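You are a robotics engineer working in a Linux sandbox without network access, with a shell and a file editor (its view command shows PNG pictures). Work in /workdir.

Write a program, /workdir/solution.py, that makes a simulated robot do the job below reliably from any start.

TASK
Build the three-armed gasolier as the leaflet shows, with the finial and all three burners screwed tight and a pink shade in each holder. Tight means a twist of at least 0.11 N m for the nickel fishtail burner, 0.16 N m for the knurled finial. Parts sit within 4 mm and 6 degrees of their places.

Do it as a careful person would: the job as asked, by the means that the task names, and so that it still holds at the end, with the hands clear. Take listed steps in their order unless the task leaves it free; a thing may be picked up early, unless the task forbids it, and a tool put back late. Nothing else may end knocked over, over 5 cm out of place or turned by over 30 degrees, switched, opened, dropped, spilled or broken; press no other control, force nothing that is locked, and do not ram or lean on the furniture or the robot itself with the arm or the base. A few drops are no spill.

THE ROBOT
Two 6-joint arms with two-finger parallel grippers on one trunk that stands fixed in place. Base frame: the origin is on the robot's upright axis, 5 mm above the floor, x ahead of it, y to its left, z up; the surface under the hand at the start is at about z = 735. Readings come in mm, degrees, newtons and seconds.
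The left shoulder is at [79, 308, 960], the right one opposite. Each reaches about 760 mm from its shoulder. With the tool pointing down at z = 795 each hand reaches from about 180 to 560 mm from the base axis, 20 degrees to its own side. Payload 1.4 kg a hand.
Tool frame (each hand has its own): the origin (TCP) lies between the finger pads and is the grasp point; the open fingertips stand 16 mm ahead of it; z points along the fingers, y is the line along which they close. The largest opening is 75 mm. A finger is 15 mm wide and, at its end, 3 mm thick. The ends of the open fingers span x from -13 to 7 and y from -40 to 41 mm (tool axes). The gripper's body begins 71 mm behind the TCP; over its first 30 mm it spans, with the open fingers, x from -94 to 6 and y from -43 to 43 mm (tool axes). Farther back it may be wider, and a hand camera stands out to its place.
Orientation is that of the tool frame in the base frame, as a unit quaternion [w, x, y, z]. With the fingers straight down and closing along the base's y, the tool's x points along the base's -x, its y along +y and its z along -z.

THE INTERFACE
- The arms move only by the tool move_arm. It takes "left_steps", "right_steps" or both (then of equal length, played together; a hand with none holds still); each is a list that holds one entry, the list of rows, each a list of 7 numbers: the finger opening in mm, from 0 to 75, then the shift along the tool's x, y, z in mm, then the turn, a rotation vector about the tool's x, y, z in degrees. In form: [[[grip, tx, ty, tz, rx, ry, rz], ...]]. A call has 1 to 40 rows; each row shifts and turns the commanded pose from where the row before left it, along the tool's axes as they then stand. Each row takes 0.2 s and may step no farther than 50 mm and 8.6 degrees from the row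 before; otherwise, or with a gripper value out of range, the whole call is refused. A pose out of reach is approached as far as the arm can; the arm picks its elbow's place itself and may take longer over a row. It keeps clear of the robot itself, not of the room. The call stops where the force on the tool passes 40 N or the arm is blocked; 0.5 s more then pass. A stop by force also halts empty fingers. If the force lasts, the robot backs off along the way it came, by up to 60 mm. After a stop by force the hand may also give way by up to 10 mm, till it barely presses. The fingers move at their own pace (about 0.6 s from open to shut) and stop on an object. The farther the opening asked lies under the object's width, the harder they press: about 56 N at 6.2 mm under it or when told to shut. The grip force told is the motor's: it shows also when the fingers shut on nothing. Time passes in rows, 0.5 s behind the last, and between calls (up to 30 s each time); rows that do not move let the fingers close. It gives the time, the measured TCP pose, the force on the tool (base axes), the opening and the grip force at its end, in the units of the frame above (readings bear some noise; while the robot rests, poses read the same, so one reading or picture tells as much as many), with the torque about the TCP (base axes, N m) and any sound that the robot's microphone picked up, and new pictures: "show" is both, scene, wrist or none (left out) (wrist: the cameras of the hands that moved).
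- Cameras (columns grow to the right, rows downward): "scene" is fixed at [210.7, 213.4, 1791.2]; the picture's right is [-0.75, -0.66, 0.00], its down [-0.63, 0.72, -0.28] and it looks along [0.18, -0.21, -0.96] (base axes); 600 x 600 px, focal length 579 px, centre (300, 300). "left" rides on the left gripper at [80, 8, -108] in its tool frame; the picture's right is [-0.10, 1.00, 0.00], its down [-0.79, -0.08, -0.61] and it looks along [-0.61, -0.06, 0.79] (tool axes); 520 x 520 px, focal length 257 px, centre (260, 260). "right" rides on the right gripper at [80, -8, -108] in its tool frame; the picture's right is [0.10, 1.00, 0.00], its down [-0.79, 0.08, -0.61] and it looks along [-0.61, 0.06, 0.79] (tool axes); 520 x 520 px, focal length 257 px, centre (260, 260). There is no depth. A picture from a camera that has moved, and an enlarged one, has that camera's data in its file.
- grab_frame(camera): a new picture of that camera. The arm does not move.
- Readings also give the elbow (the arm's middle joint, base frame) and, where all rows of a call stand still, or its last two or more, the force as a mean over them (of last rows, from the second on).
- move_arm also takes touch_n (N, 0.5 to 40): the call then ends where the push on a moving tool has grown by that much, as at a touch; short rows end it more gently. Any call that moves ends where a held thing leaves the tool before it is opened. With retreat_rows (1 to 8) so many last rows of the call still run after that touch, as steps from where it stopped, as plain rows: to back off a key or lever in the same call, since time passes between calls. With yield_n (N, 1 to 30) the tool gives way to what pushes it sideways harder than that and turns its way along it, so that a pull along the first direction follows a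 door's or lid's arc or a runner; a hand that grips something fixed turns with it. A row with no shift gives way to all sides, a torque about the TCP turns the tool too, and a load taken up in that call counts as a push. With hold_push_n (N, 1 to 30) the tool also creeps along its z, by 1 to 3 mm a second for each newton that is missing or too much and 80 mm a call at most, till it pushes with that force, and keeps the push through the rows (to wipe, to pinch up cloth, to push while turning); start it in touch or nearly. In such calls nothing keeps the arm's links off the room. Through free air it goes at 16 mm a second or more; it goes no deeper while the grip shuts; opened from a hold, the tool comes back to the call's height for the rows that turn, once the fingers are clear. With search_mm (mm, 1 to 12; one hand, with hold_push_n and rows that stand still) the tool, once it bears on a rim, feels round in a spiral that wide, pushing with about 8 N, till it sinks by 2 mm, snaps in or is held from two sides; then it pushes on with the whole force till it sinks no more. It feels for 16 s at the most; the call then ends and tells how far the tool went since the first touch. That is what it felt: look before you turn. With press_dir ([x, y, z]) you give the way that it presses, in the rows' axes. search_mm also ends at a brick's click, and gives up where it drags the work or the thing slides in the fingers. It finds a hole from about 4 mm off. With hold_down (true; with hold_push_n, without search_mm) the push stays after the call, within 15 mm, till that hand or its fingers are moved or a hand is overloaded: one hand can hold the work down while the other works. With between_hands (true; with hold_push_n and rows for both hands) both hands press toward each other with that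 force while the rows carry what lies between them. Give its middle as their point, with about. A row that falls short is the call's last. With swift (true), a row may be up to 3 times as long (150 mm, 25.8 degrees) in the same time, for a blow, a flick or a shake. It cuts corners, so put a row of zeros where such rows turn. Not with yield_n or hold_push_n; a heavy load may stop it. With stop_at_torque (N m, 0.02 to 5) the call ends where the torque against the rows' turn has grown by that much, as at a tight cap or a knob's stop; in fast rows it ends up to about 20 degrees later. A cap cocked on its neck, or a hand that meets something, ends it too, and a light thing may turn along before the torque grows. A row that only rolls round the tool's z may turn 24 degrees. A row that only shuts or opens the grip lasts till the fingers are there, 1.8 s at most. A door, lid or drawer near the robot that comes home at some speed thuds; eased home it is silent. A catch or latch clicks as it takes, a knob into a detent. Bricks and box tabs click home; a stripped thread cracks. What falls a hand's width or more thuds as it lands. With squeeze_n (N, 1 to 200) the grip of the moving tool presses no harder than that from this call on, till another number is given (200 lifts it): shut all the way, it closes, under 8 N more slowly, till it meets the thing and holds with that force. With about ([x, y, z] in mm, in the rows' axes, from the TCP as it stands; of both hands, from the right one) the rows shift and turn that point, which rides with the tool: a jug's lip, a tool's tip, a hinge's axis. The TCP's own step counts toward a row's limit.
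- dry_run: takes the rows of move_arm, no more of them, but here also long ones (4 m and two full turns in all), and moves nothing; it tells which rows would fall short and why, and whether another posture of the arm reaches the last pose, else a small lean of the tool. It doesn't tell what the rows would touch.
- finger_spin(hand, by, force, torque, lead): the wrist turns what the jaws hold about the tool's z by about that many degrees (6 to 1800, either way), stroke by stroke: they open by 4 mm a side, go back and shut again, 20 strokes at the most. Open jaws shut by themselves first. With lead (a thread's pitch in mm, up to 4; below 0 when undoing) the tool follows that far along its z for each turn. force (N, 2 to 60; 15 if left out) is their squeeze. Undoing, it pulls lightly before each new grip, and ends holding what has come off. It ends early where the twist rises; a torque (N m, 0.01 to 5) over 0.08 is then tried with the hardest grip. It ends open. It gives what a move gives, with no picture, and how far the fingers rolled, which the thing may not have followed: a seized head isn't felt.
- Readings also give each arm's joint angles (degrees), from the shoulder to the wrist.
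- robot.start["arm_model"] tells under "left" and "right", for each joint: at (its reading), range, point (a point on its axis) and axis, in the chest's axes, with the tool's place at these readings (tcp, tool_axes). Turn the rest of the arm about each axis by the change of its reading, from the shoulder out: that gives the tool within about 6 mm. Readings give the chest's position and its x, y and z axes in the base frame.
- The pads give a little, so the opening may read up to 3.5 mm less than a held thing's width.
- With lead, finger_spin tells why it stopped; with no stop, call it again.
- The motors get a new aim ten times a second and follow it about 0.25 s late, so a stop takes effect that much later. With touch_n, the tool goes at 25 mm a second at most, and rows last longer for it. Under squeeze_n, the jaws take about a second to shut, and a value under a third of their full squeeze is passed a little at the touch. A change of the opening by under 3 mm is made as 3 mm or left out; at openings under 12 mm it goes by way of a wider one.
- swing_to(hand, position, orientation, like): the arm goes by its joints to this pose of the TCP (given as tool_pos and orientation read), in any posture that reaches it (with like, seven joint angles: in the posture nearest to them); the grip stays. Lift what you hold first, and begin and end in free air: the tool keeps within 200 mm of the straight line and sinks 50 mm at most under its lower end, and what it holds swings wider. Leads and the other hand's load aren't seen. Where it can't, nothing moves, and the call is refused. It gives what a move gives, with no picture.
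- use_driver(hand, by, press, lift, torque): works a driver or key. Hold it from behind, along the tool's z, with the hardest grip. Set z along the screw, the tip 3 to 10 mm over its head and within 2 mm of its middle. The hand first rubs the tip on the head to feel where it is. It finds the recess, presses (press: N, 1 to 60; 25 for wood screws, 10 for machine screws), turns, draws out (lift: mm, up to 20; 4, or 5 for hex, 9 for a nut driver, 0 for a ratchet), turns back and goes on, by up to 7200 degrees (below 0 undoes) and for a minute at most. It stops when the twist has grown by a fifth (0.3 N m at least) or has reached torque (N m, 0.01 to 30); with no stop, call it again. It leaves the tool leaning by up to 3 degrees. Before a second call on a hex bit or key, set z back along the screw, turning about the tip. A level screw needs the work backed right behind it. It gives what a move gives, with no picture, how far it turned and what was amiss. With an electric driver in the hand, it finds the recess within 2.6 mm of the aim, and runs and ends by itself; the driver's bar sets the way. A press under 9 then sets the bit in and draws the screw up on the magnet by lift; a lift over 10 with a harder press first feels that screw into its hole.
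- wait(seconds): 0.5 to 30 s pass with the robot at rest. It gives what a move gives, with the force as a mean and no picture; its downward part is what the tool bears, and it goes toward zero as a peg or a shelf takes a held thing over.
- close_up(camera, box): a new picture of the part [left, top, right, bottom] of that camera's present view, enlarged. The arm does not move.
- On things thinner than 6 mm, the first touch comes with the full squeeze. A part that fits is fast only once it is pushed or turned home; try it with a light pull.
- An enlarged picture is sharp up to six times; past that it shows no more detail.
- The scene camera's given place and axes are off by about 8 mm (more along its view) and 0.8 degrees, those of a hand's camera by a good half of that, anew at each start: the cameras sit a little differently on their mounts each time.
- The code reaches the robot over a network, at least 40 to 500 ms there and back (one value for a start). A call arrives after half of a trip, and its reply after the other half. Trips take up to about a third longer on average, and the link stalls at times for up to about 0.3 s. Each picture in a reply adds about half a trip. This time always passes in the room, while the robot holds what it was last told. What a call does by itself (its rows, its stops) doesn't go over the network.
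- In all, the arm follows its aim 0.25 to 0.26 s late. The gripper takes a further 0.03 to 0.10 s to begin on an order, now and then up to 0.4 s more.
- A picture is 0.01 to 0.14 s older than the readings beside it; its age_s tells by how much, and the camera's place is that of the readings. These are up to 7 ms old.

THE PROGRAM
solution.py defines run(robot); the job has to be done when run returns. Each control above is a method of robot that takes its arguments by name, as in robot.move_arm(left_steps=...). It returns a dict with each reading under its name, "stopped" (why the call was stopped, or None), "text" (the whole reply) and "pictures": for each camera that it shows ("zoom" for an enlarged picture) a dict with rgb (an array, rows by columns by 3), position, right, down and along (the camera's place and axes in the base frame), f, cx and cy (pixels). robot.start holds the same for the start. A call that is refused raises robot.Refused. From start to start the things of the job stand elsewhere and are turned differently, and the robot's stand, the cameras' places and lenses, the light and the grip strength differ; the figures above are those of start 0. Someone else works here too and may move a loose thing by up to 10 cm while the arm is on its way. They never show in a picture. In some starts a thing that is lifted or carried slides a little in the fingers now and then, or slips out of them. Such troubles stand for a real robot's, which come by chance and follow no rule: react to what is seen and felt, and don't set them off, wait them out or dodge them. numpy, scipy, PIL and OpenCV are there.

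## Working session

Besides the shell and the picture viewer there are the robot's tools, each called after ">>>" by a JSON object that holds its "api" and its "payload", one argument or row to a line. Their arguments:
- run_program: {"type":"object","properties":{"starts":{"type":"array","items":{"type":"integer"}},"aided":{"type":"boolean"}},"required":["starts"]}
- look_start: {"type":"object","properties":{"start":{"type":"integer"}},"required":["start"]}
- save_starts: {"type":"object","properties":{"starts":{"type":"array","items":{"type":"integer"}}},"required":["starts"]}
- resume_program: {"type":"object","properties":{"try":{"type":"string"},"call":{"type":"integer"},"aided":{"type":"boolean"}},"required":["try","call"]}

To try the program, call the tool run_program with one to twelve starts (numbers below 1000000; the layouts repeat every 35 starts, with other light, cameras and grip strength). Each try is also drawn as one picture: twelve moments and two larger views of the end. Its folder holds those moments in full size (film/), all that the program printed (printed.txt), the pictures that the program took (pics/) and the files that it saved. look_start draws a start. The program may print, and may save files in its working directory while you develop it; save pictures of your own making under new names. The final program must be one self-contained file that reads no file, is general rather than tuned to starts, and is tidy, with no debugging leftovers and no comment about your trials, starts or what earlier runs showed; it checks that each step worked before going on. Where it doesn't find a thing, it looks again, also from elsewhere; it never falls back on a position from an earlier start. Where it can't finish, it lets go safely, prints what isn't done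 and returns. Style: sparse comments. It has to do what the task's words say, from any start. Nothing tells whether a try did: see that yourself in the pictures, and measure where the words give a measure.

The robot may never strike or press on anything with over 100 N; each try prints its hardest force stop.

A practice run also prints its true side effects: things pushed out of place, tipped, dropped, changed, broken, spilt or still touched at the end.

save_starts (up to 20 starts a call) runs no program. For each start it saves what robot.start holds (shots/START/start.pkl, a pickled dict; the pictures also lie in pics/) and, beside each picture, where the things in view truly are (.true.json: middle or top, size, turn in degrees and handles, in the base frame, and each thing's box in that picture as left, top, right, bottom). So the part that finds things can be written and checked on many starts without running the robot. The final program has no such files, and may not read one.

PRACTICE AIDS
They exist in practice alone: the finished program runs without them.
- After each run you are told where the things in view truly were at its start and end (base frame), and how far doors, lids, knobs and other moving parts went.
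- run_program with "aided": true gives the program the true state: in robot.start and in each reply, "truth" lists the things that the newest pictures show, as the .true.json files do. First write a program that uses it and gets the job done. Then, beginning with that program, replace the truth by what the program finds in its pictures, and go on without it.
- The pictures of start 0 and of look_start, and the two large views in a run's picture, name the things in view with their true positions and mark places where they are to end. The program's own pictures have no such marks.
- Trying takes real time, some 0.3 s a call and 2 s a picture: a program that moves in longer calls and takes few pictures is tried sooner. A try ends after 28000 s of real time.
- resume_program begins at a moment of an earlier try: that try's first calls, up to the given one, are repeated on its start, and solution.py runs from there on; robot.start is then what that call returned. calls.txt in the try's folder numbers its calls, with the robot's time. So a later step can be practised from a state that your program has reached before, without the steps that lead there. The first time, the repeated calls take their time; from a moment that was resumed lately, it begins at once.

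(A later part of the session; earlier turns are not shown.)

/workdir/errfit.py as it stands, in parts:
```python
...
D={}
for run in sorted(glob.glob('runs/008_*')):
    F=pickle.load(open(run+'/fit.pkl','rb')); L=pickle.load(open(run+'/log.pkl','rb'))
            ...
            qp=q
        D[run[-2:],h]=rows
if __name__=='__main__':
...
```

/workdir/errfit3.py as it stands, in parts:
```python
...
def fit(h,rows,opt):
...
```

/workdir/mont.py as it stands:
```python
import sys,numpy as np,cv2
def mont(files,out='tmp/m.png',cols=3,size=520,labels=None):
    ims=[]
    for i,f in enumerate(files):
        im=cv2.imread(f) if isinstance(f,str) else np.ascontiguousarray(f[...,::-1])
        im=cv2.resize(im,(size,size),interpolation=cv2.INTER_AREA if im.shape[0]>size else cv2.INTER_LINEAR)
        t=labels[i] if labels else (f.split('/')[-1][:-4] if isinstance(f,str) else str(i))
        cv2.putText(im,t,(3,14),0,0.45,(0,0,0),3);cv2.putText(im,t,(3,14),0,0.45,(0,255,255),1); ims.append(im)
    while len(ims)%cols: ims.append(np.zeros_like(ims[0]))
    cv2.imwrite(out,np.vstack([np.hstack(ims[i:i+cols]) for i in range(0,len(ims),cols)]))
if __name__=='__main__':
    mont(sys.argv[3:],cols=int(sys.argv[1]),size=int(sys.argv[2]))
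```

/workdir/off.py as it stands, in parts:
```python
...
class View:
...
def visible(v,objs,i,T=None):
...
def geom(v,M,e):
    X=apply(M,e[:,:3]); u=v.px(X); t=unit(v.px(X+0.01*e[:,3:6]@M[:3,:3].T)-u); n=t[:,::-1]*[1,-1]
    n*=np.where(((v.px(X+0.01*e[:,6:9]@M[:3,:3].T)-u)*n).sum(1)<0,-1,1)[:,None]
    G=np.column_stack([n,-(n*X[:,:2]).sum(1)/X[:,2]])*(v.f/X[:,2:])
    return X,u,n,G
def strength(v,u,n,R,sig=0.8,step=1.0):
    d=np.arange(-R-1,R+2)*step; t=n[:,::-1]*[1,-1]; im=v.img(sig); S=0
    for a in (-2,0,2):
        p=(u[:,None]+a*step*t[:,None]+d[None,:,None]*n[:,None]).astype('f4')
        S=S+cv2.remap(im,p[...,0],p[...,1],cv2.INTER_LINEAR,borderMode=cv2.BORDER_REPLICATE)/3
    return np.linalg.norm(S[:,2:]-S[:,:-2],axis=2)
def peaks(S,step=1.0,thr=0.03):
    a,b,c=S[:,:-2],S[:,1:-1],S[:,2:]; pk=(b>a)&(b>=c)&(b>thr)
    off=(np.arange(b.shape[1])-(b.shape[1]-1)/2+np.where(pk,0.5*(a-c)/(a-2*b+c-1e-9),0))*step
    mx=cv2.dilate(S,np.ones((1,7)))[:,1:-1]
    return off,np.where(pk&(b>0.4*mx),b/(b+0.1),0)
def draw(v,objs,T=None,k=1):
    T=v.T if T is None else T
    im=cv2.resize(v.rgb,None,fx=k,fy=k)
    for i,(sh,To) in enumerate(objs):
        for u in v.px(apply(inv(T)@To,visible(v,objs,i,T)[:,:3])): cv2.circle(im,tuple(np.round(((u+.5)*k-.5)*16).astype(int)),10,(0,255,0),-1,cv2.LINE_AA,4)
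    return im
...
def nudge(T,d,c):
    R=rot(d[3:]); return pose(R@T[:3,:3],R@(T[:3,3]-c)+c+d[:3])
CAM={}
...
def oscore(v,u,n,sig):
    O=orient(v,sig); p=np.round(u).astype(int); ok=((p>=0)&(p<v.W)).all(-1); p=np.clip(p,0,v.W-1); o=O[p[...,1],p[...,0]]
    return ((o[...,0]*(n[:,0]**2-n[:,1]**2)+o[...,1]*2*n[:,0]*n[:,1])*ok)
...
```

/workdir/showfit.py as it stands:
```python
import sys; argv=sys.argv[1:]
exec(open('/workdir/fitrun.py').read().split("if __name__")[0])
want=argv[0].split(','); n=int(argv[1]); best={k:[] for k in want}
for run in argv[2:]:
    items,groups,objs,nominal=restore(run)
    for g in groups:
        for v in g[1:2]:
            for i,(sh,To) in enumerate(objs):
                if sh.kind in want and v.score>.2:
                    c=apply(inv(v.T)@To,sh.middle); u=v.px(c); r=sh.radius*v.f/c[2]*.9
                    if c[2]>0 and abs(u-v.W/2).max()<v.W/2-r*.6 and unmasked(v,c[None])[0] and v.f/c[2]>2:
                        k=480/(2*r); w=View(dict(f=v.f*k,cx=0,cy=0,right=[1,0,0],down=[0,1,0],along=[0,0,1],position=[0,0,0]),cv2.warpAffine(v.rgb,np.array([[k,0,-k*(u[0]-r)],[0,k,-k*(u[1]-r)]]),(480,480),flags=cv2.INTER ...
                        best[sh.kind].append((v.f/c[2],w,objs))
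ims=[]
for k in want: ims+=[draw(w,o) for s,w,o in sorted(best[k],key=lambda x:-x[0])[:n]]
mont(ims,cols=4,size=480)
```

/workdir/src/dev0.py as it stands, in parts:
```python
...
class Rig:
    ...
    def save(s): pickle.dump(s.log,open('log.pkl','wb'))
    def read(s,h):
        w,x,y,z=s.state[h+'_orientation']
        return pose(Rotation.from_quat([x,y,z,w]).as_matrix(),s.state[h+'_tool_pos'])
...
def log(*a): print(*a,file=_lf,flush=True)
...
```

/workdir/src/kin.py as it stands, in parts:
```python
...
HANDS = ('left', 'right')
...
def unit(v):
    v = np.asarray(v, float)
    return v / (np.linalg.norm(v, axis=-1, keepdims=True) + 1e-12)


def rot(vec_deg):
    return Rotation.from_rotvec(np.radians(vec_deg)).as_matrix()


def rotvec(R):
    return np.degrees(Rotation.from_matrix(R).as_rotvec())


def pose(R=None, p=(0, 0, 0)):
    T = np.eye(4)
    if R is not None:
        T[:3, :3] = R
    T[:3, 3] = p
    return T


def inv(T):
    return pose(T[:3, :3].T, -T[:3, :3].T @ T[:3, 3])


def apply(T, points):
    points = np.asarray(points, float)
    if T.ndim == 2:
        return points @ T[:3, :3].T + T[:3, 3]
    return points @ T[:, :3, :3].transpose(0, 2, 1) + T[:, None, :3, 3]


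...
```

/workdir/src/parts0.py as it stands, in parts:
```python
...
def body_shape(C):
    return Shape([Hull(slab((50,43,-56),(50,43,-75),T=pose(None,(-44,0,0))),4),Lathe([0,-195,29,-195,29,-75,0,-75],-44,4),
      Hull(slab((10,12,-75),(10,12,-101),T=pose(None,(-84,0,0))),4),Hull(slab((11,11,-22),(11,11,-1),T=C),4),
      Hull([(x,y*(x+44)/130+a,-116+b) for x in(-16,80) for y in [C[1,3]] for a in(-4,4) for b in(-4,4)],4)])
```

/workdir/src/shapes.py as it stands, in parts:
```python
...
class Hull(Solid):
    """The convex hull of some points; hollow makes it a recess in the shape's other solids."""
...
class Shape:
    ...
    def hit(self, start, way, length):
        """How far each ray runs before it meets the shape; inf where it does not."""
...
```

```bash
cd /workdir && sleep 60; tail -5 tmp/fitrun.txt | cut -c1-250; sed -i "s#glob.glob('runs/008_\*')#glob.glob('runs/008_*')+glob.glob('runs/012_*')#; s/D\[run\[-2:\],h\]/D[run.split('start')[1],h]/" errfit.py; cat > errfit4.py <<'E'
exec(open('/workdir/errfit3.py').read().split("\nif __name__")[0])
opt=['off','flex','dir','base','cam']; X=[]; out={}
for k,rows in D.items():
    x,E,loo=fit(k[1],rows,opt); X.append(x); out[k]=x; print(k,len(rows),'loo',1.48*np.median(abs(loo),0),'off',x[0],'base',x[3],'cam',x[4])
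X=np.array(X)
for i,n in enumerate(opt): print(n,'L',X[::2,i].mean(0),'R',X[1::2,i].mean(0),'sd L',X[::2,i].std(0),'R',X[1::2,i].std(0))
pickle.dump(out,open('tmp/kinfit.pkl','wb'))
E
python errfit4.py
```

```text
runs/012_start118 18 scores [0.28 0.31 0.32 0.33 0.33 0.38] 0.43413205716936315 az [np.float64(1.3), np.float64(2.9), np.float64(5.7), np.float64(2.1), np.float64(4.5), np.float64(5.0), np.float64(4.0)]
  moved shade [480.0, -384.0, 773.0] [469.0, -452.0, 773.0] calls 174 175 t 189.8 hands [array([-96., 615.,  85.]), array([  3., 216., 180.]), array([-96., 615.,  85.]), array([-22., -54.,  74.])]
runs/012_start125 19 scores [0.3  0.3  0.32 0.34 0.35 0.36] 0.4411859304326863 az [np.float64(1.2), np.float64(2.5), np.float64(3.5), np.float64(4.9), np.float64(3.6)]
  moved stand [419.0, 196.0, 800.0] [422.0, 226.0, 800.0] calls 80 81 t 94.0 hands [array([-93., 181.,  75.]), array([ -89., -200.,   65.]), array([ 95., -36., 133.]), array([ -89., -200.,   65.])]
runs/012_start136 19 scores [0.17 0.24 0.29 0.33 0.36 0.36] 0.4371665052963063 az [np.float64(3.6), np.float64(4.5), np.float64(2.4), np.float64(5.6)]
('35', 'left') 25 loo [0.95 0.74 0.82 0.15 0.21 0.09] off [ 0.04  0.24 -0.1   1.38 -0.33 -1.21] base [ 5.44  1.8  -1.14 -0.03 -0.51 -0.02] cam [-1.9  -1.67 -1.17 -0.19 -0.04  0.12]
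('35', 'right') 23 loo [0.36 0.67 0.47 0.11 0.12 0.07] off [ 0.47  0.59 -0.44  4.39  2.68  2.96] base [16.87  0.25 -3.35  0.18 -0.8   0.26] cam [-3.15 -4.13  3.59  0.15 -0.26  0.04]
('38', 'left') 22 loo [1.22 1.59 1.44 0.33 0.23 0.18] off [-0.09  0.22  0.53 -5.84 -0.94  0.08] base [-22.26   1.8    2.56   0.23  -0.69   0.05] cam [ 6.7  -2.76  4.44 -0.27  0.4  -0.07]
('38', 'right') 22 loo [0.51 0.27 0.23 0.09 0.1  0.06] off [-0.26  0.39  0.2   2.27 -0.85 -2.44] base [ 9.78  1.1  -3.19 -0.12 -0.98 -0.15] cam [-2.82  3.16  8.64 -0.1  -0.24 -0.14]
('40', 'left') 24 loo [1.7  1.47 1.45 0.15 0.27 0.12] off [-0.3   1.03  0.9   0.67 -1.53  0.57] base [ 6.65  2.12 -0.91  0.1  -1.55  0.17] cam [-1.58 -4.27  4.37 -0.11  0.18  0.25]
('40', 'right') 25 loo [0.4  0.41 0.39 0.1  0.12 0.07] off [ 0.36  0.24 -0.26  3.    2.64 -1.67] base [10.58  3.91 -4.    0.2  -0.88  0.2 ] cam [-1.9   6.46  3.85 -0.09  0.02  0.04]
('45', 'left') 25 loo [0.6  0.57 0.76 0.14 0.19 0.05] off [ 0.3   0.42  0.07 -2.49  1.58 -1.39] base [-10.62  -1.84   1.42  -0.13  -0.93  -0.17] cam [-3.91  2.76 -0.68 -0.15 -0.07  0.26]
('45', 'right') 24 loo [0.69 0.53 0.57 0.09 0.18 0.07] off [ 0.1   0.    0.62 -0.51  0.54 -0.28] base [-0.91  0.42 -0.45  0.05 -0.84  0.06] cam [ 0.49 -1.45  1.27 -0.26  0.16  0.13]
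('106', 'left') 21 loo [0.73 0.51 0.63 0.13 0.16 0.08] off [ 0.17  0.26 -0.11  2.91  0.63 -5.19] base [10.04 -3.21 -4.14 -0.2  -0.81 -0.09] cam [ 2.15 -2.2  -1.79 -0.53  0.41  0.31]
('106', 'right') 21 loo [0.64 0.52 0.43 0.09 0.13 0.1 ] off [-0.23 -0.14  0.02  0.88 -1.07  1.76] base [ 3.4  -2.52 -1.57 -0.04 -0.58 -0.13] cam [-0.66 -2.07  8.65  0.2   0.41  0.43]
('107', 'left') 21 loo [1.31 0.46 0.69 0.16 0.24 0.11] off [-0.    0.66  0.35  0.37 -0.97  3.29] base [ 3.77  5.27  0.47 -0.04 -1.28  0.  ] cam [ 2.27 -4.84 -3.38 -0.26 -0.36 -0.49]
('107', 'right') 21 loo [0.48 0.27 0.45 0.07 0.11 0.04] off [-0.24  0.48  0.35  1.03 -1.43  0.23] base [ 4.54 -2.28 -0.48 -0.16 -0.97 -0.14] cam [-4.    4.13 -7.36 -0.66 -0.15  0.23]
('109', 'left') 20 loo [1.29 0.46 0.63 0.11 0.25 0.1 ] off [-0.23  0.62 -0.61 -0.46 -1.48  0.24] base [-3.23  2.07 -0.38 -0.06 -0.83  0.13] cam [-0.4  -5.62 -0.72 -0.46  0.25  0.29]
('109', 'right') 21 loo [0.37 0.47 0.61 0.11 0.1  0.07] off [-0.12 -0.12  0.49 -1.3  -0.66 -2.14] base [-2.57  0.3   1.89 -0.11 -0.51 -0.07] cam [ 1.28  3.17  1.    0.32 -0.03 -0.18]
('111', 'left') 21 loo [1.05 0.56 1.08 0.19 0.24 0.11] off [-0.01  1.21 -0.39  3.84  0.62 -0.48] base [15.08 -0.33 -3.45 -0.29 -1.45  0.01] cam [ 1.43 -0.83 -0.7  -0.04 -0.15 -0.21]
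('111', 'right') 21 loo [0.47 0.27 0.66 0.13 0.11 0.06] off [ 0.02  0.98  0.34 -0.42 -0.1  -0.72] base [-1.72 -0.56 -1.05 -0.03 -1.61  0.01] cam [-1.9   2.24 -5.25 -0.04 -0.28 -0.12]
('112', 'left') 19 loo [1.5  0.61 1.08 0.11 0.26 0.17] off [ 0.22  0.51  0.   -1.42  1.    1.92] base [-3.46  0.83  1.91 -0.08 -0.95 -0.12] cam [-4.07  2.   -6.89  0.09  0.23  0.34]
('112', 'right') 21 loo [0.27 0.47 0.38 0.1  0.08 0.1 ] off [-0.21  0.68  0.48 -2.09 -0.99  0.5 ] base [-7.3  -2.39  1.47  0.02 -1.13 -0.12] cam [ 1.97  1.36  1.92 -0.37  0.33  0.17]
('113', 'left') 18 loo [2.1  2.03 1.31 0.54 0.26 0.22] off [-0.47 -0.22  0.35  2.32 -2.3  -2.59] base [12.95  0.91 -1.27  0.31 -0.45  0.26] cam [ 1.84  0.11  3.27 -0.34  0.33  0.2 ]
('113', 'right') 18 loo [0.64 0.45 0.78 0.14 0.16 0.08] off [ 0.03 -0.49  0.31 -2.43 -0.16  0.51] base [-9.59 -0.84  0.24 -0.24 -0.37  0.02] cam [ 0.53  2.2  -0.43 -0.56  0.24  0.21]
('114', 'left') 21 loo [0.73 0.54 0.62 0.13 0.13 0.08] off [ 0.1  -0.32 -0.24  3.79  0.18 -0.61] base [14.9  -0.82 -3.19  0.31 -0.21 -0.06] cam [-1.78 -0.31 -3.04  0.4   0.19  0.26]
('114', 'right') 20 loo [0.66 0.55 0.5  0.13 0.15 0.08] off [ 0.26  0.76  0.2   3.62  1.14 -1.92] base [16.33  2.02 -2.6   0.25 -1.18  0.15] cam [ 0.65  0.7   1.13 -0.07  0.24  0.02]
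('116', 'left') 20 loo [1.26 0.62 0.54 0.07 0.16 0.11] off [ 0.22  0.81 -0.82 -2.53  0.27  1.58] base [-13.75   3.21   1.29  -0.21  -0.73  -0.12] cam [ 3.56  1.17  0.18  0.33 -0.16 -0.34]
('116', 'right') 18 loo [0.31 0.58 0.29 0.09 0.1  0.08] off [ 0.29 -0.41  0.43 -4.86  0.03  2.61] base [-19.64  -5.09   2.89  -0.01  -0.23   0.16] cam [-1.54  1.71  2.99 -0.12 -0.13 -0.02]
('117', 'left') 20 loo [0.51 0.6  0.53 0.09 0.11 0.07] off [-0.13  0.86 -0.27 -0.56 -1.01  1.15] base [-2.6   3.15  0.75 -0.06 -0.99  0.08] cam [-0.65 -0.48 -5.19 -0.05  0.25  0.22]
('117', 'right') 21 loo [0.3  0.36 0.62 0.09 0.1  0.07] off [-0.07  0.4   0.11  3.09  0.67  0.03] base [13.83  1.74 -2.88  0.11 -1.11 -0.04] cam [-1.05  1.74 -2.93 -0.03 -0.03  0.04]
('118', 'left') 21 loo [0.63 0.61 0.63 0.19 0.16 0.11] off [-0.11  0.75  0.09 -1.57 -0.69  0.49] base [-6.01  1.46  0.8   0.13 -1.04  0.06] cam [ 2.21 -3.9   8.52 -0.15  0.04 -0.05]
('118', 'right') 21 loo [0.43 0.27 0.31 0.12 0.2  0.04] off [-0.12  0.17  0.29  2.25 -1.18  2.06] base [10.28 -4.12 -2.41  0.06 -0.99 -0.07] cam [ 1.2   1.96 -2.12 -0.38  0.28  0.2 ]
('125', 'left') 21 loo [0.99 0.33 0.54 0.06 0.21 0.06] off [-0.14  0.75 -0.32  0.6  -1.    0.55] base [ 2.02  2.48  0.04  0.1  -0.81  0.08] cam [ 0.55  3.01  1.11 -0.13  0.15  0.09]
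('125', 'right') 21 loo [0.42 0.55 0.5  0.14 0.15 0.06] off [-0.46 -0.4   0.44  3.64 -1.01  1.86] base [17.59  0.02 -3.02 -0.12 -0.28 -0.26] cam [ 3.31 -3.73 -0.85  0.01  0.1  -0.08]
('136', 'left') 20 loo [0.75 0.61 0.52 0.13 0.14 0.08] off [-0.47  0.57  0.73  2.46 -2.93 -1.44] base [12.66  4.42 -3.04 -0.17 -1.47  0.26] cam [-1.18 -0.99 -1.32 -0.28 -0.14  0.03]
('136', 'right') 20 loo [0.35 0.45 0.58 0.09 0.11 0.06] off [-0.45 -0.23 -0.02  2.6  -0.95  1.62] base [11.14  0.3  -1.15 -0.01 -0.28 -0.26] cam [-0.22 -4.51  3.12  0.31 -0.28 -0.14]
off L [-0.06  0.52  0.01  0.22 -0.56 -0.19] R [-0.04  0.18  0.22  0.95 -0.04  0.31] sd L [0.23 0.4  0.46 2.54 1.18 1.91] R [0.27 0.44 0.28 2.56 1.25 1.69]
flex L [0.   0.04 0.01 0.41 0.78 0.  ] R [ 0.    0.05  0.    0.46  0.73 -0.  ] sd L [0.   0.01 0.04 0.08 0.11 0.  ] R [0.   0.01 0.04 0.08 0.15 0.  ]
dir L [-0.15 -0.04 -0.02 -0.02 -0.04 -0.04] R [-0.15 -0.04 -0.   -0.01 -0.06 -0.05] sd L [0.01 0.02 0.03 0.03 0.02 0.01] R [0.02 0.03 0.02 0.02 0.02 0.02]
base L [ 1.35  1.46 -0.52 -0.01 -0.92  0.03] R [ 4.54 -0.48 -1.23  0.   -0.8  -0.02] sd L [10.62  2.14  1.99  0.18  0.36  0.13] R [10.41  2.26  1.98  0.13  0.38  0.15]
cam L [ 0.33 -1.18 -0.19 -0.13  0.1   0.08] R [-0.49  0.81  1.08 -0.1   0.02  0.05] sd L [2.73 2.57 3.76 0.24 0.22 0.24] R [1.94 3.04 4.19 0.28 0.23 0.16]
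```

```bash
cd /workdir && cat > fitfinger.py <<'E'
exec(open('/workdir/off.py').read())
from scipy.spatial import cKDTree
K=pickle.load(open('tmp/kinfit.pkl','rb'))
LV=np.array([[16,-2.5,5.,0,1.5],[14.3,-5.5,6.6,0,2.8],[-8,-28,6.4,0,6.5],[-25,-48,6.2,0,14],[-37,-72,6.1,0,19.5],[-41.5,-93,6,0,21],[-52,-93,6,0,21]],float)
if os.path.exists('tmp/lv.npy'): LV=np.load('tmp/lv.npy')
def finger(LV,s):
    L=[[(x,s*y,l[0]) for x in l[1:3] for y in l[3:5]] for l in LV]; return Shape([Hull(a+b,1.0) for a,b in zip(L,L[1:])])
def nominal(e,v,h):
    w,x,y,z=e[h+'_orientation']; return inv(pose(Rotation.from_quat([x,y,z,w]).as_matrix(),e[h+'_tool_pos']))@v.T0
G=[]
for run in sorted(glob.glob('runs/008_*')+glob.glob('runs/012_*')):
    L=pickle.load(open(run+'/log.pkl','rb'))
    for h in HANDS:
        x=K[run.split('start')[1],h][4]; vs=[]
        E=[e for e in L if e.get('cam')==h and 'file' in e and e['call']=='close_up']
        for e in E:
            p=list(e['pictures'].values())[0]
            if 450<p['f']<900 and 150<p['cx']<370 and 150<p['cy']<450 and len(vs)<4:
                v=View(p,cv2.imread(f"{run}/{e['file']}")[...,::-1].copy()); v.w=e[h+'_width']; v.h=h; v.N=nominal(e,v,h); vs.append(v)
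        if vs: G.append(dict(vs=vs,T=vs[0].N@pose(rot(x[3:]),x[:3]),sd=np.array([1,1,1,.15,.15,.15]),own=1))
L=pickle.load(open('runs/007_start2/log.pkl','rb')); E=[e for e in L if 'grip' in e.get('file','')]
for a,b in zip(E[::2],E[1::2]):
    v=View(list(b['pictures'].values())[0],cv2.imread(f"runs/007_start2/{b['file']}")[...,::-1].copy()); v.w=b['left_width']; v.h='left'; G.append(dict(vs=[v],T=nominal(b,v,'left'),sd=np.array([20,20,20,2,2,2]),own=0,wide=a))
F={s:finger(LV,s) for s in(1,-1)}; body=body_shape(CAM['left'])
def objs(v): return [(F[s],pose(None,(0,s*v.w/2,0))) for s in(1,-1)]+[(body,np.eye(4))]
def outline(v,i,own):
    o=objs(v); e=visible(v,o[:2],i); e=e[(e[:,9]>0)&(e[:,2]>(-41 if own else -50))]; P=apply(o[i][1],e[:,:3]+.8*e[:,6:9]); w=unit(P-v.T[:3,3])
    return e[np.all([np.isinf(s.hit(apply(inv(T),P),w,np.full(len(w),999.))) for s,T in o[:2]],0)]
for g in G:
    g['T0']=g['T'].copy()
    if not g['own']:
        v=g['vs'][0]; v.T=g['T']; U=[geom(v,inv(v.T)@objs(v)[i][1],outline(v,i,0)) for i in(0,1)]; u=np.vstack([a[1] for a in U]); n=np.vstack([a[2] for a in U])
        d=np.mgrid[-90:91:2,-90:91:2].reshape(2,-1).T; d=d[oscore(v,u+d[:,None],n,3).mean(1).argmax()]; g['T']=g['T']@pose(None,np.r_[-d*U[0][0][:,2].mean()/v.f,0])
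for it,R in enumerate((12,8,6,5,4,3,3,2,2)):
    var={s:[finger(LV+.002*np.eye(LV.size)[k].reshape(LV.shape),s) for k in range(LV.size)] for s in(1,-1)}; HH=np.eye(LV.size)*3; gg=np.zeros(LV.size); sc=[]; dev=[]
    for g in G:
        d=np.r_[inv(g['T'])[:3,3]-inv(g['T0'])[:3,3],0,0,0]; M=inv(g['T']); M0=inv(g['T0']); piv=np.zeros(3) if g['own'] else M[:3,3]
        dR=M[:3,:3]@M0[:3,:3].T; d=np.r_[apply(M@inv(M0),piv)-piv,rotvec(dR)]
        H=np.diag(1/g['sd']**2); b=-d/g['sd']**2; B=np.zeros((6,LV.size)); A=0; c=0
        for v in g['vs']:
            v.T=g['T']
            for i,s in enumerate((1,-1)):
                e=outline(v,i,g['own'])
                if len(e)<5: continue
                Mo=M@objs(v)[i][1]; X,u,n,Gm=geom(v,Mo,e); off,w=peaks(strength(v,u,n,int(R*1.5)+2)); w=w*np.exp(-.5*(off/(R/1.5))**2); j=w.argmax(1); r=off[np.arange(len(j)),j]; w=w.max(1)**2/(w.sum(1)+0.1)*(.1 if g['own'] else 1); sc.append((abs(r)<.7).mean())
                J=np.hstack([Gm,np.radians(np.cross(X-piv,Gm))]); cr=lambda S:np.vstack([k.creases[:,:3] for k in S.solids]); c0=cr(F[s]); m=cKDTree(c0).query(e[:,:3])[1]; Jp=[]
                if not hasattr(F[s],'dv'):
                    F[s].dv=[]
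                    for S in var[s]:
                        c1=cr(S); D=c1[cKDTree(c1).query(c0)[1]]-c0; D[abs(D).max(1)>.02]=0; F[s].dv.append(D/.002)
                Jp=np.array([(D[m]*(Gm@Mo[:3,:3])).sum(1) for D in F[s].dv]).T
                H+=J.T@(J*w[:,None]); b+=J.T@(w*r); B+=J.T@(Jp*w[:,None]); A=A+Jp.T@(Jp*w[:,None]); c=c+Jp.T@(w*r)
            v._g={}
        Hi=np.linalg.inv(H); HH+=A-B.T@Hi@B; gg+=c-B.T@Hi@b; g['s']=(Hi,b,B,piv)
        if g['own']: dev.append(d)
    for k in range(2,len(LV)): HH[5*k,5*k]+=10
    x=np.clip(np.linalg.solve(HH,gg),-1.5,1.5)*(it>1); LV=LV+x.reshape(LV.shape); F={s:finger(LV,s) for s in(1,-1)}
    for g in G: Hi,b,B,piv=g['s']; g['T']=inv(nudge(inv(g['T']),Hi@(b-B@x),piv))
    print(it,np.mean(sc),np.mean(dev,0),np.std(dev,0),flush=True)
print(LV); np.save('tmp/lv.npy',LV); ims=[]
for g in G[:2]+G[-6:]:
    v=g['vs'][0]; v.T=g['T']; ims.append(draw(v,objs(v)[:2 if g['own'] else 3]))
for g in (G[-6],G[-5],G[-3],G[-2]):
    a=g['wide']; v=View(list(a['pictures'].values())[0],cv2.imread(f"runs/007_start2/{a['file']}")[...,::-1].copy()); v.w=a['left_width']; v.T=g['T']; v.rgb=(255*(v.rgb/255)**.5).astype('u1'); ims.append(draw(v,objs(v)))
mont(ims,cols=4,size=480)
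E
time python fitfinger.py
```

```text
0 0.2119360170760654 [-0.  0.  0.  0.  0.  0.] [0. 0. 0. 0. 0. 0.]
1 0.3084812676473737 [-0.04  1.5  -1.25  0.22  0.01  0.03] [0.4  0.45 0.56 0.11 0.14 0.15]
2 0.3142871731817697 [-0.08  1.77 -1.66  0.25  0.02  0.03] [0.42 0.54 0.77 0.12 0.13 0.16]
3 0.46227420015957693 [-0.08  0.71 -1.5  -0.04  0.02  0.  ] [0.32 0.4  0.83 0.06 0.09 0.12]
4 0.49349891360112574 [-0.09  0.53 -0.95 -0.06  0.03  0.  ] [0.29 0.47 0.79 0.06 0.07 0.12]
5 0.5154297299844889 [-0.1   0.39 -0.65 -0.06  0.03  0.01] [0.26 0.45 0.75 0.05 0.06 0.12]
6 0.5433692065159305 [-0.07  0.29 -0.43 -0.04  0.02  0.01] [0.23 0.44 0.65 0.05 0.05 0.11]
7 0.5598987855054806 [-0.07  0.17 -0.3  -0.03  0.02  0.01] [0.23 0.43 0.62 0.05 0.06 0.11]
8 0.5776961202413814 [-0.06  0.15 -0.05 -0.01  0.01  0.01] [0.23 0.39 0.54 0.04 0.05 0.1 ]
[[ 15.25  -2.42   4.17   0.07   3.14]
 [ 15.16  -4.92   6.04   0.02   2.79]
 [ -9.88 -27.72   6.17   0.57   7.02]
 [-26.04 -48.26   6.76   1.92  12.79]
 [-39.99 -69.36   7.1    1.07  18.54]
 [-45.81 -93.62   7.15   1.39  20.71]
 [-51.89 -94.91   6.84   0.49  22.88]]
real	0m22.097s
user	0m22.064s
sys	0m0.564s
```

View /workdir/tmp/m.png

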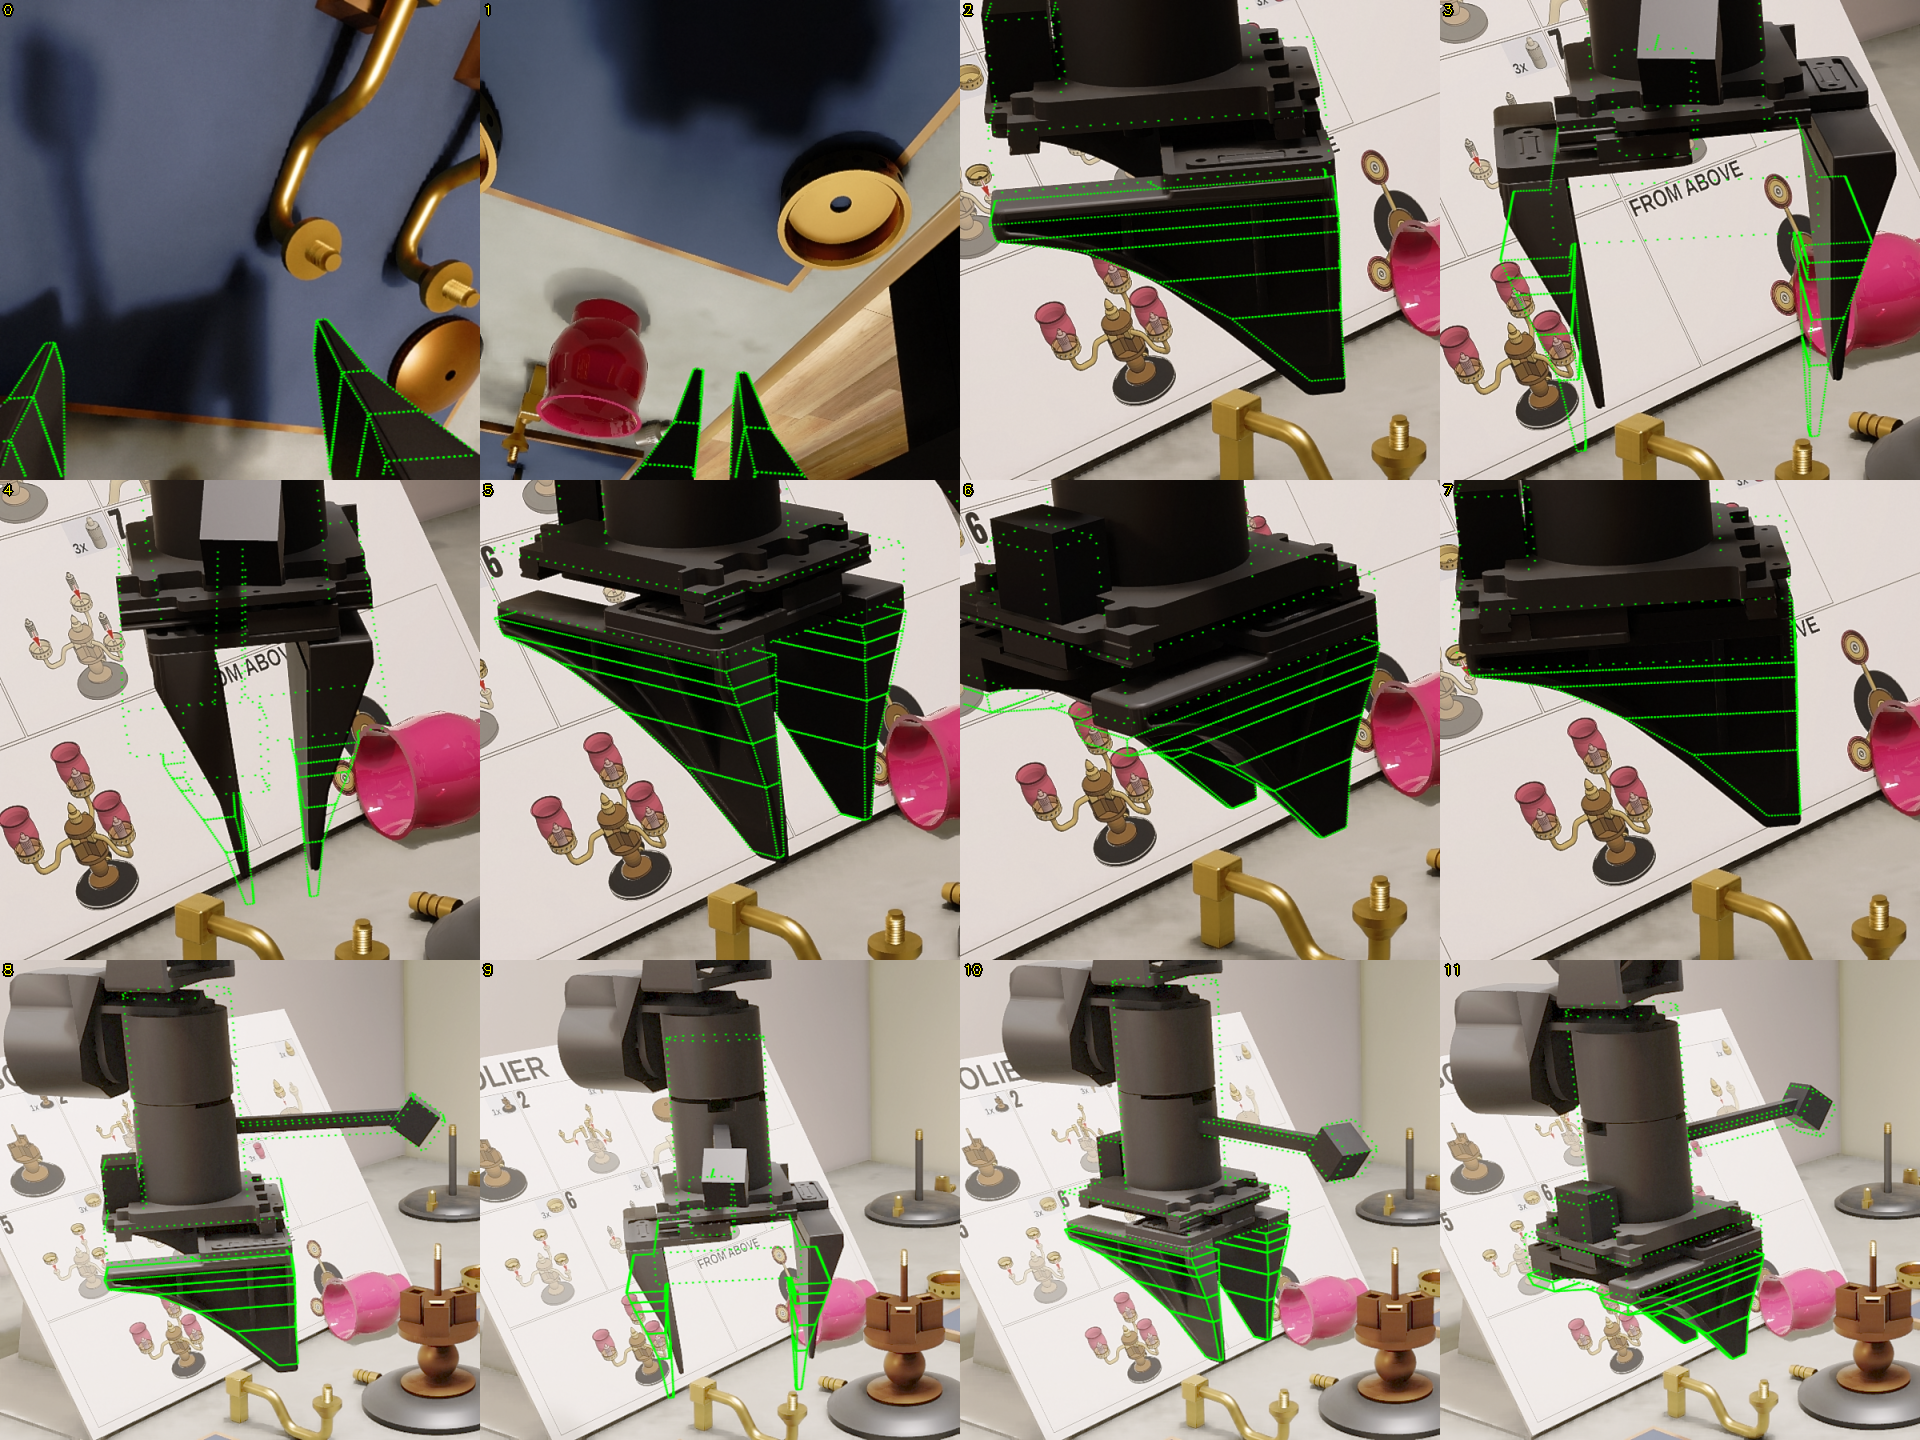

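```bash
cd /workdir && sed -i 's/^for a,b in zip(E\[::2\],E\[1::2\]):/for a,b in [z for i,z in enumerate(zip(E[::2],E[1::2])) if i not in (1,2)]:/; s/^for it,R in enumerate((12,8,6,5,4,3,3,2,2))/LV[0]=[16,-3,4.3,0,2.4];LV[1,0]=14.5\nfor it,R in enumerate((12,8,8,6,5,4,3,3,2,2,2,2,2,2))/' fitfinger.py && python fitfinger.py | tail -8; python - <<'E'
import json
P=json.load(open('par.json'))
P['finial']['prof']=[0,10,3.15,10,3.15,1.0,4.2,0, 8.97,0,12.0,2.99,12.1,12.6,5.85,16.0,5.2,18.45,7.8,21.96,5.7,27.6,1.44,34.05,0,34]
P['burner']['prof']=[0,10,4.1,10,4.1,1.0,5.1,0,8.2,0,8.9,.7,9.1,13.5,9.75,15.7,9.7,25.8,8.9,26.9,4.5,29,3.97,34.8,2.53,37,0,37]
json.dump(P,open('par.json','w'))
E
time python fitpar.py 3 runs/008_start{35,45} runs/012_start{106,109,111,112,117,118} | tail -13
```

```text
13 0.6229942244750418 [-0.07  0.15 -0.05 -0.    0.02  0.01] [0.25 0.35 0.41 0.04 0.06 0.12]
[[ 15.24  -3.05   3.47  -0.24   3.35]
 [ 15.42  -5.53   5.82   0.07   2.88]
 [ -9.59 -27.78   6.17   0.59   6.98]
 [-26.03 -42.42   6.92   2.23  12.69]
 [-42.74 -64.26   7.59   0.44  19.25]
 [-48.58 -91.37   7.63   7.62  17.45]
 [-51.84 -91.24   7.81  -3.08  23.21]]
1 {'stand': 0.508, 'arm': 0.516, 'holder': 0.554, 'cover': 0.598, 'burner': 0.434, 'finial': 0.341, 'shade': 0.497, 'board': 0.537, 'rack': 0.447, 'leaflet': 0.404}
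  moved burner [292.0, 117.0, 740.0] [330.0, 60.0, 741.0] calls 162 163 t 183.9 hands [array([299.,  73., 102.]), array([ -27., -467.,  186.]), array([ 4., 47., 74.]), array([ -27., -467.,  186.])]
2 {'stand': 0.515, 'arm': 0.522, 'holder': 0.541, 'cover': 0.604, 'burner': 0.498, 'finial': 0.378, 'shade': 0.504, 'board': 0.54, 'rack': 0.482, 'leaflet': 0.409}
stand {'prof': '0 0 62.31 0 62.04 4.5 50.01 12.61 29.98 14.84 30.16 17.62 16 22 10.89 24.7 14.88 30.16 16.8 37.34 15.05 44.87 10.26 50.62 23.68 58.64 31.79 60.76 31.94 66.75 11.9 65.21 12.51 90.78 2.75 91.11 2.69 132.16 1.74 132.96 0 133.78', 'sock': '19.99 9.5 67.03 90.94 6.28 5.23 1.42'}
arm {'prof': '0 29.5 5.22 30.02 9.04 35.92 10.71 37.94 11.06 42.12 3.86 42.65 3.88 52.55 2.97 55.13 0 55', 'x': '84.62', 'box': '7.27 23.88 38.62 4.97 0.53 4.39', 'tube': '7 31.29 28 31.51 33.06 29.94 37.11 26.48 46.57 12.58 50.43 9.29 55.63 7.71 72.56 7.9 78.63 9.49 83.38 14.31 84.87 20.09 84.77 30.02', 'tr': '4.35'}
holder {'prof': '4.99 0 23.38 0 24.22 2.17 25.25 13.12 25.6 15.16 22.89 15.31 21.59 13.13 21.65 3.28 4.23 3.21'}
cover {'prof': '3.01 0 28.84 0 28.98 8.39 20.41 12.03 10.18 13.98 3.14 14.64'}
burner {'prof': '0 10 3.71 10.2 4.21 1.13 5.33 0 8.6 0 8.77 0.06 9.15 12.28 9.91 16.24 9.75 25.95 9.56 27.04 4.5 29.13 4.02 35.01 2.54 37.11 0 37'}
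finial {'prof': '0 10 3.15 10 3.24 1.08 4.35 0 8.99 0 12.09 2.99 12.04 13.01 5.96 15.96 5 18.45 7.85 21.39 5.89 27.12 1.39 34.02 0 34'}
shade {'prof': '18.64 0 20.07 0 21.04 0.92 21.06 14.05 25.42 20.9 28.59 32.92 28.49 44.28 26.13 54.55 26.5 62.92 29.06 68.16 26.54 68.23 24.07 62.18 23.67 54.57 25.5 43 25.5 31 22.5 20.5 18.52 13.87'}
board {'box': '145.06 134.98 8.93 4.87'}
rack {'box': '145.21 134.93 9.35 4.76', 'sock': '-23.6 70.05 50.13 12.1 27.42 6.5 5.23 1.13'}
leaflet {'box': '209.86 183.25 267.14 193 150'}Traceback (most recent call last):
  File "/workdir/fitfinger.py", line 65, in <module>
    a=g['wide']; v=View(list(a['pictures'].values())[0],cv2.imread(f"runs/007_start2/{a['file']}")[...,::-1].copy()); v.w=a['left_width']; v.T=g['T']; v.rgb=(255*(v.rgb/255)**.5).astype('u1'); ims.append(draw(v,objs(v)))
      ~^^^^^^^^
KeyError: 'wide'

real	3m16.789s
user	3m53.490s
sys	0m0.992s
```

```bash
cd /workdir && python showfit.py stand,arm,burner,finial,cover,holder 2 runs/012_start{106,109,111,112,117,118}
```

```text
(no output)
```

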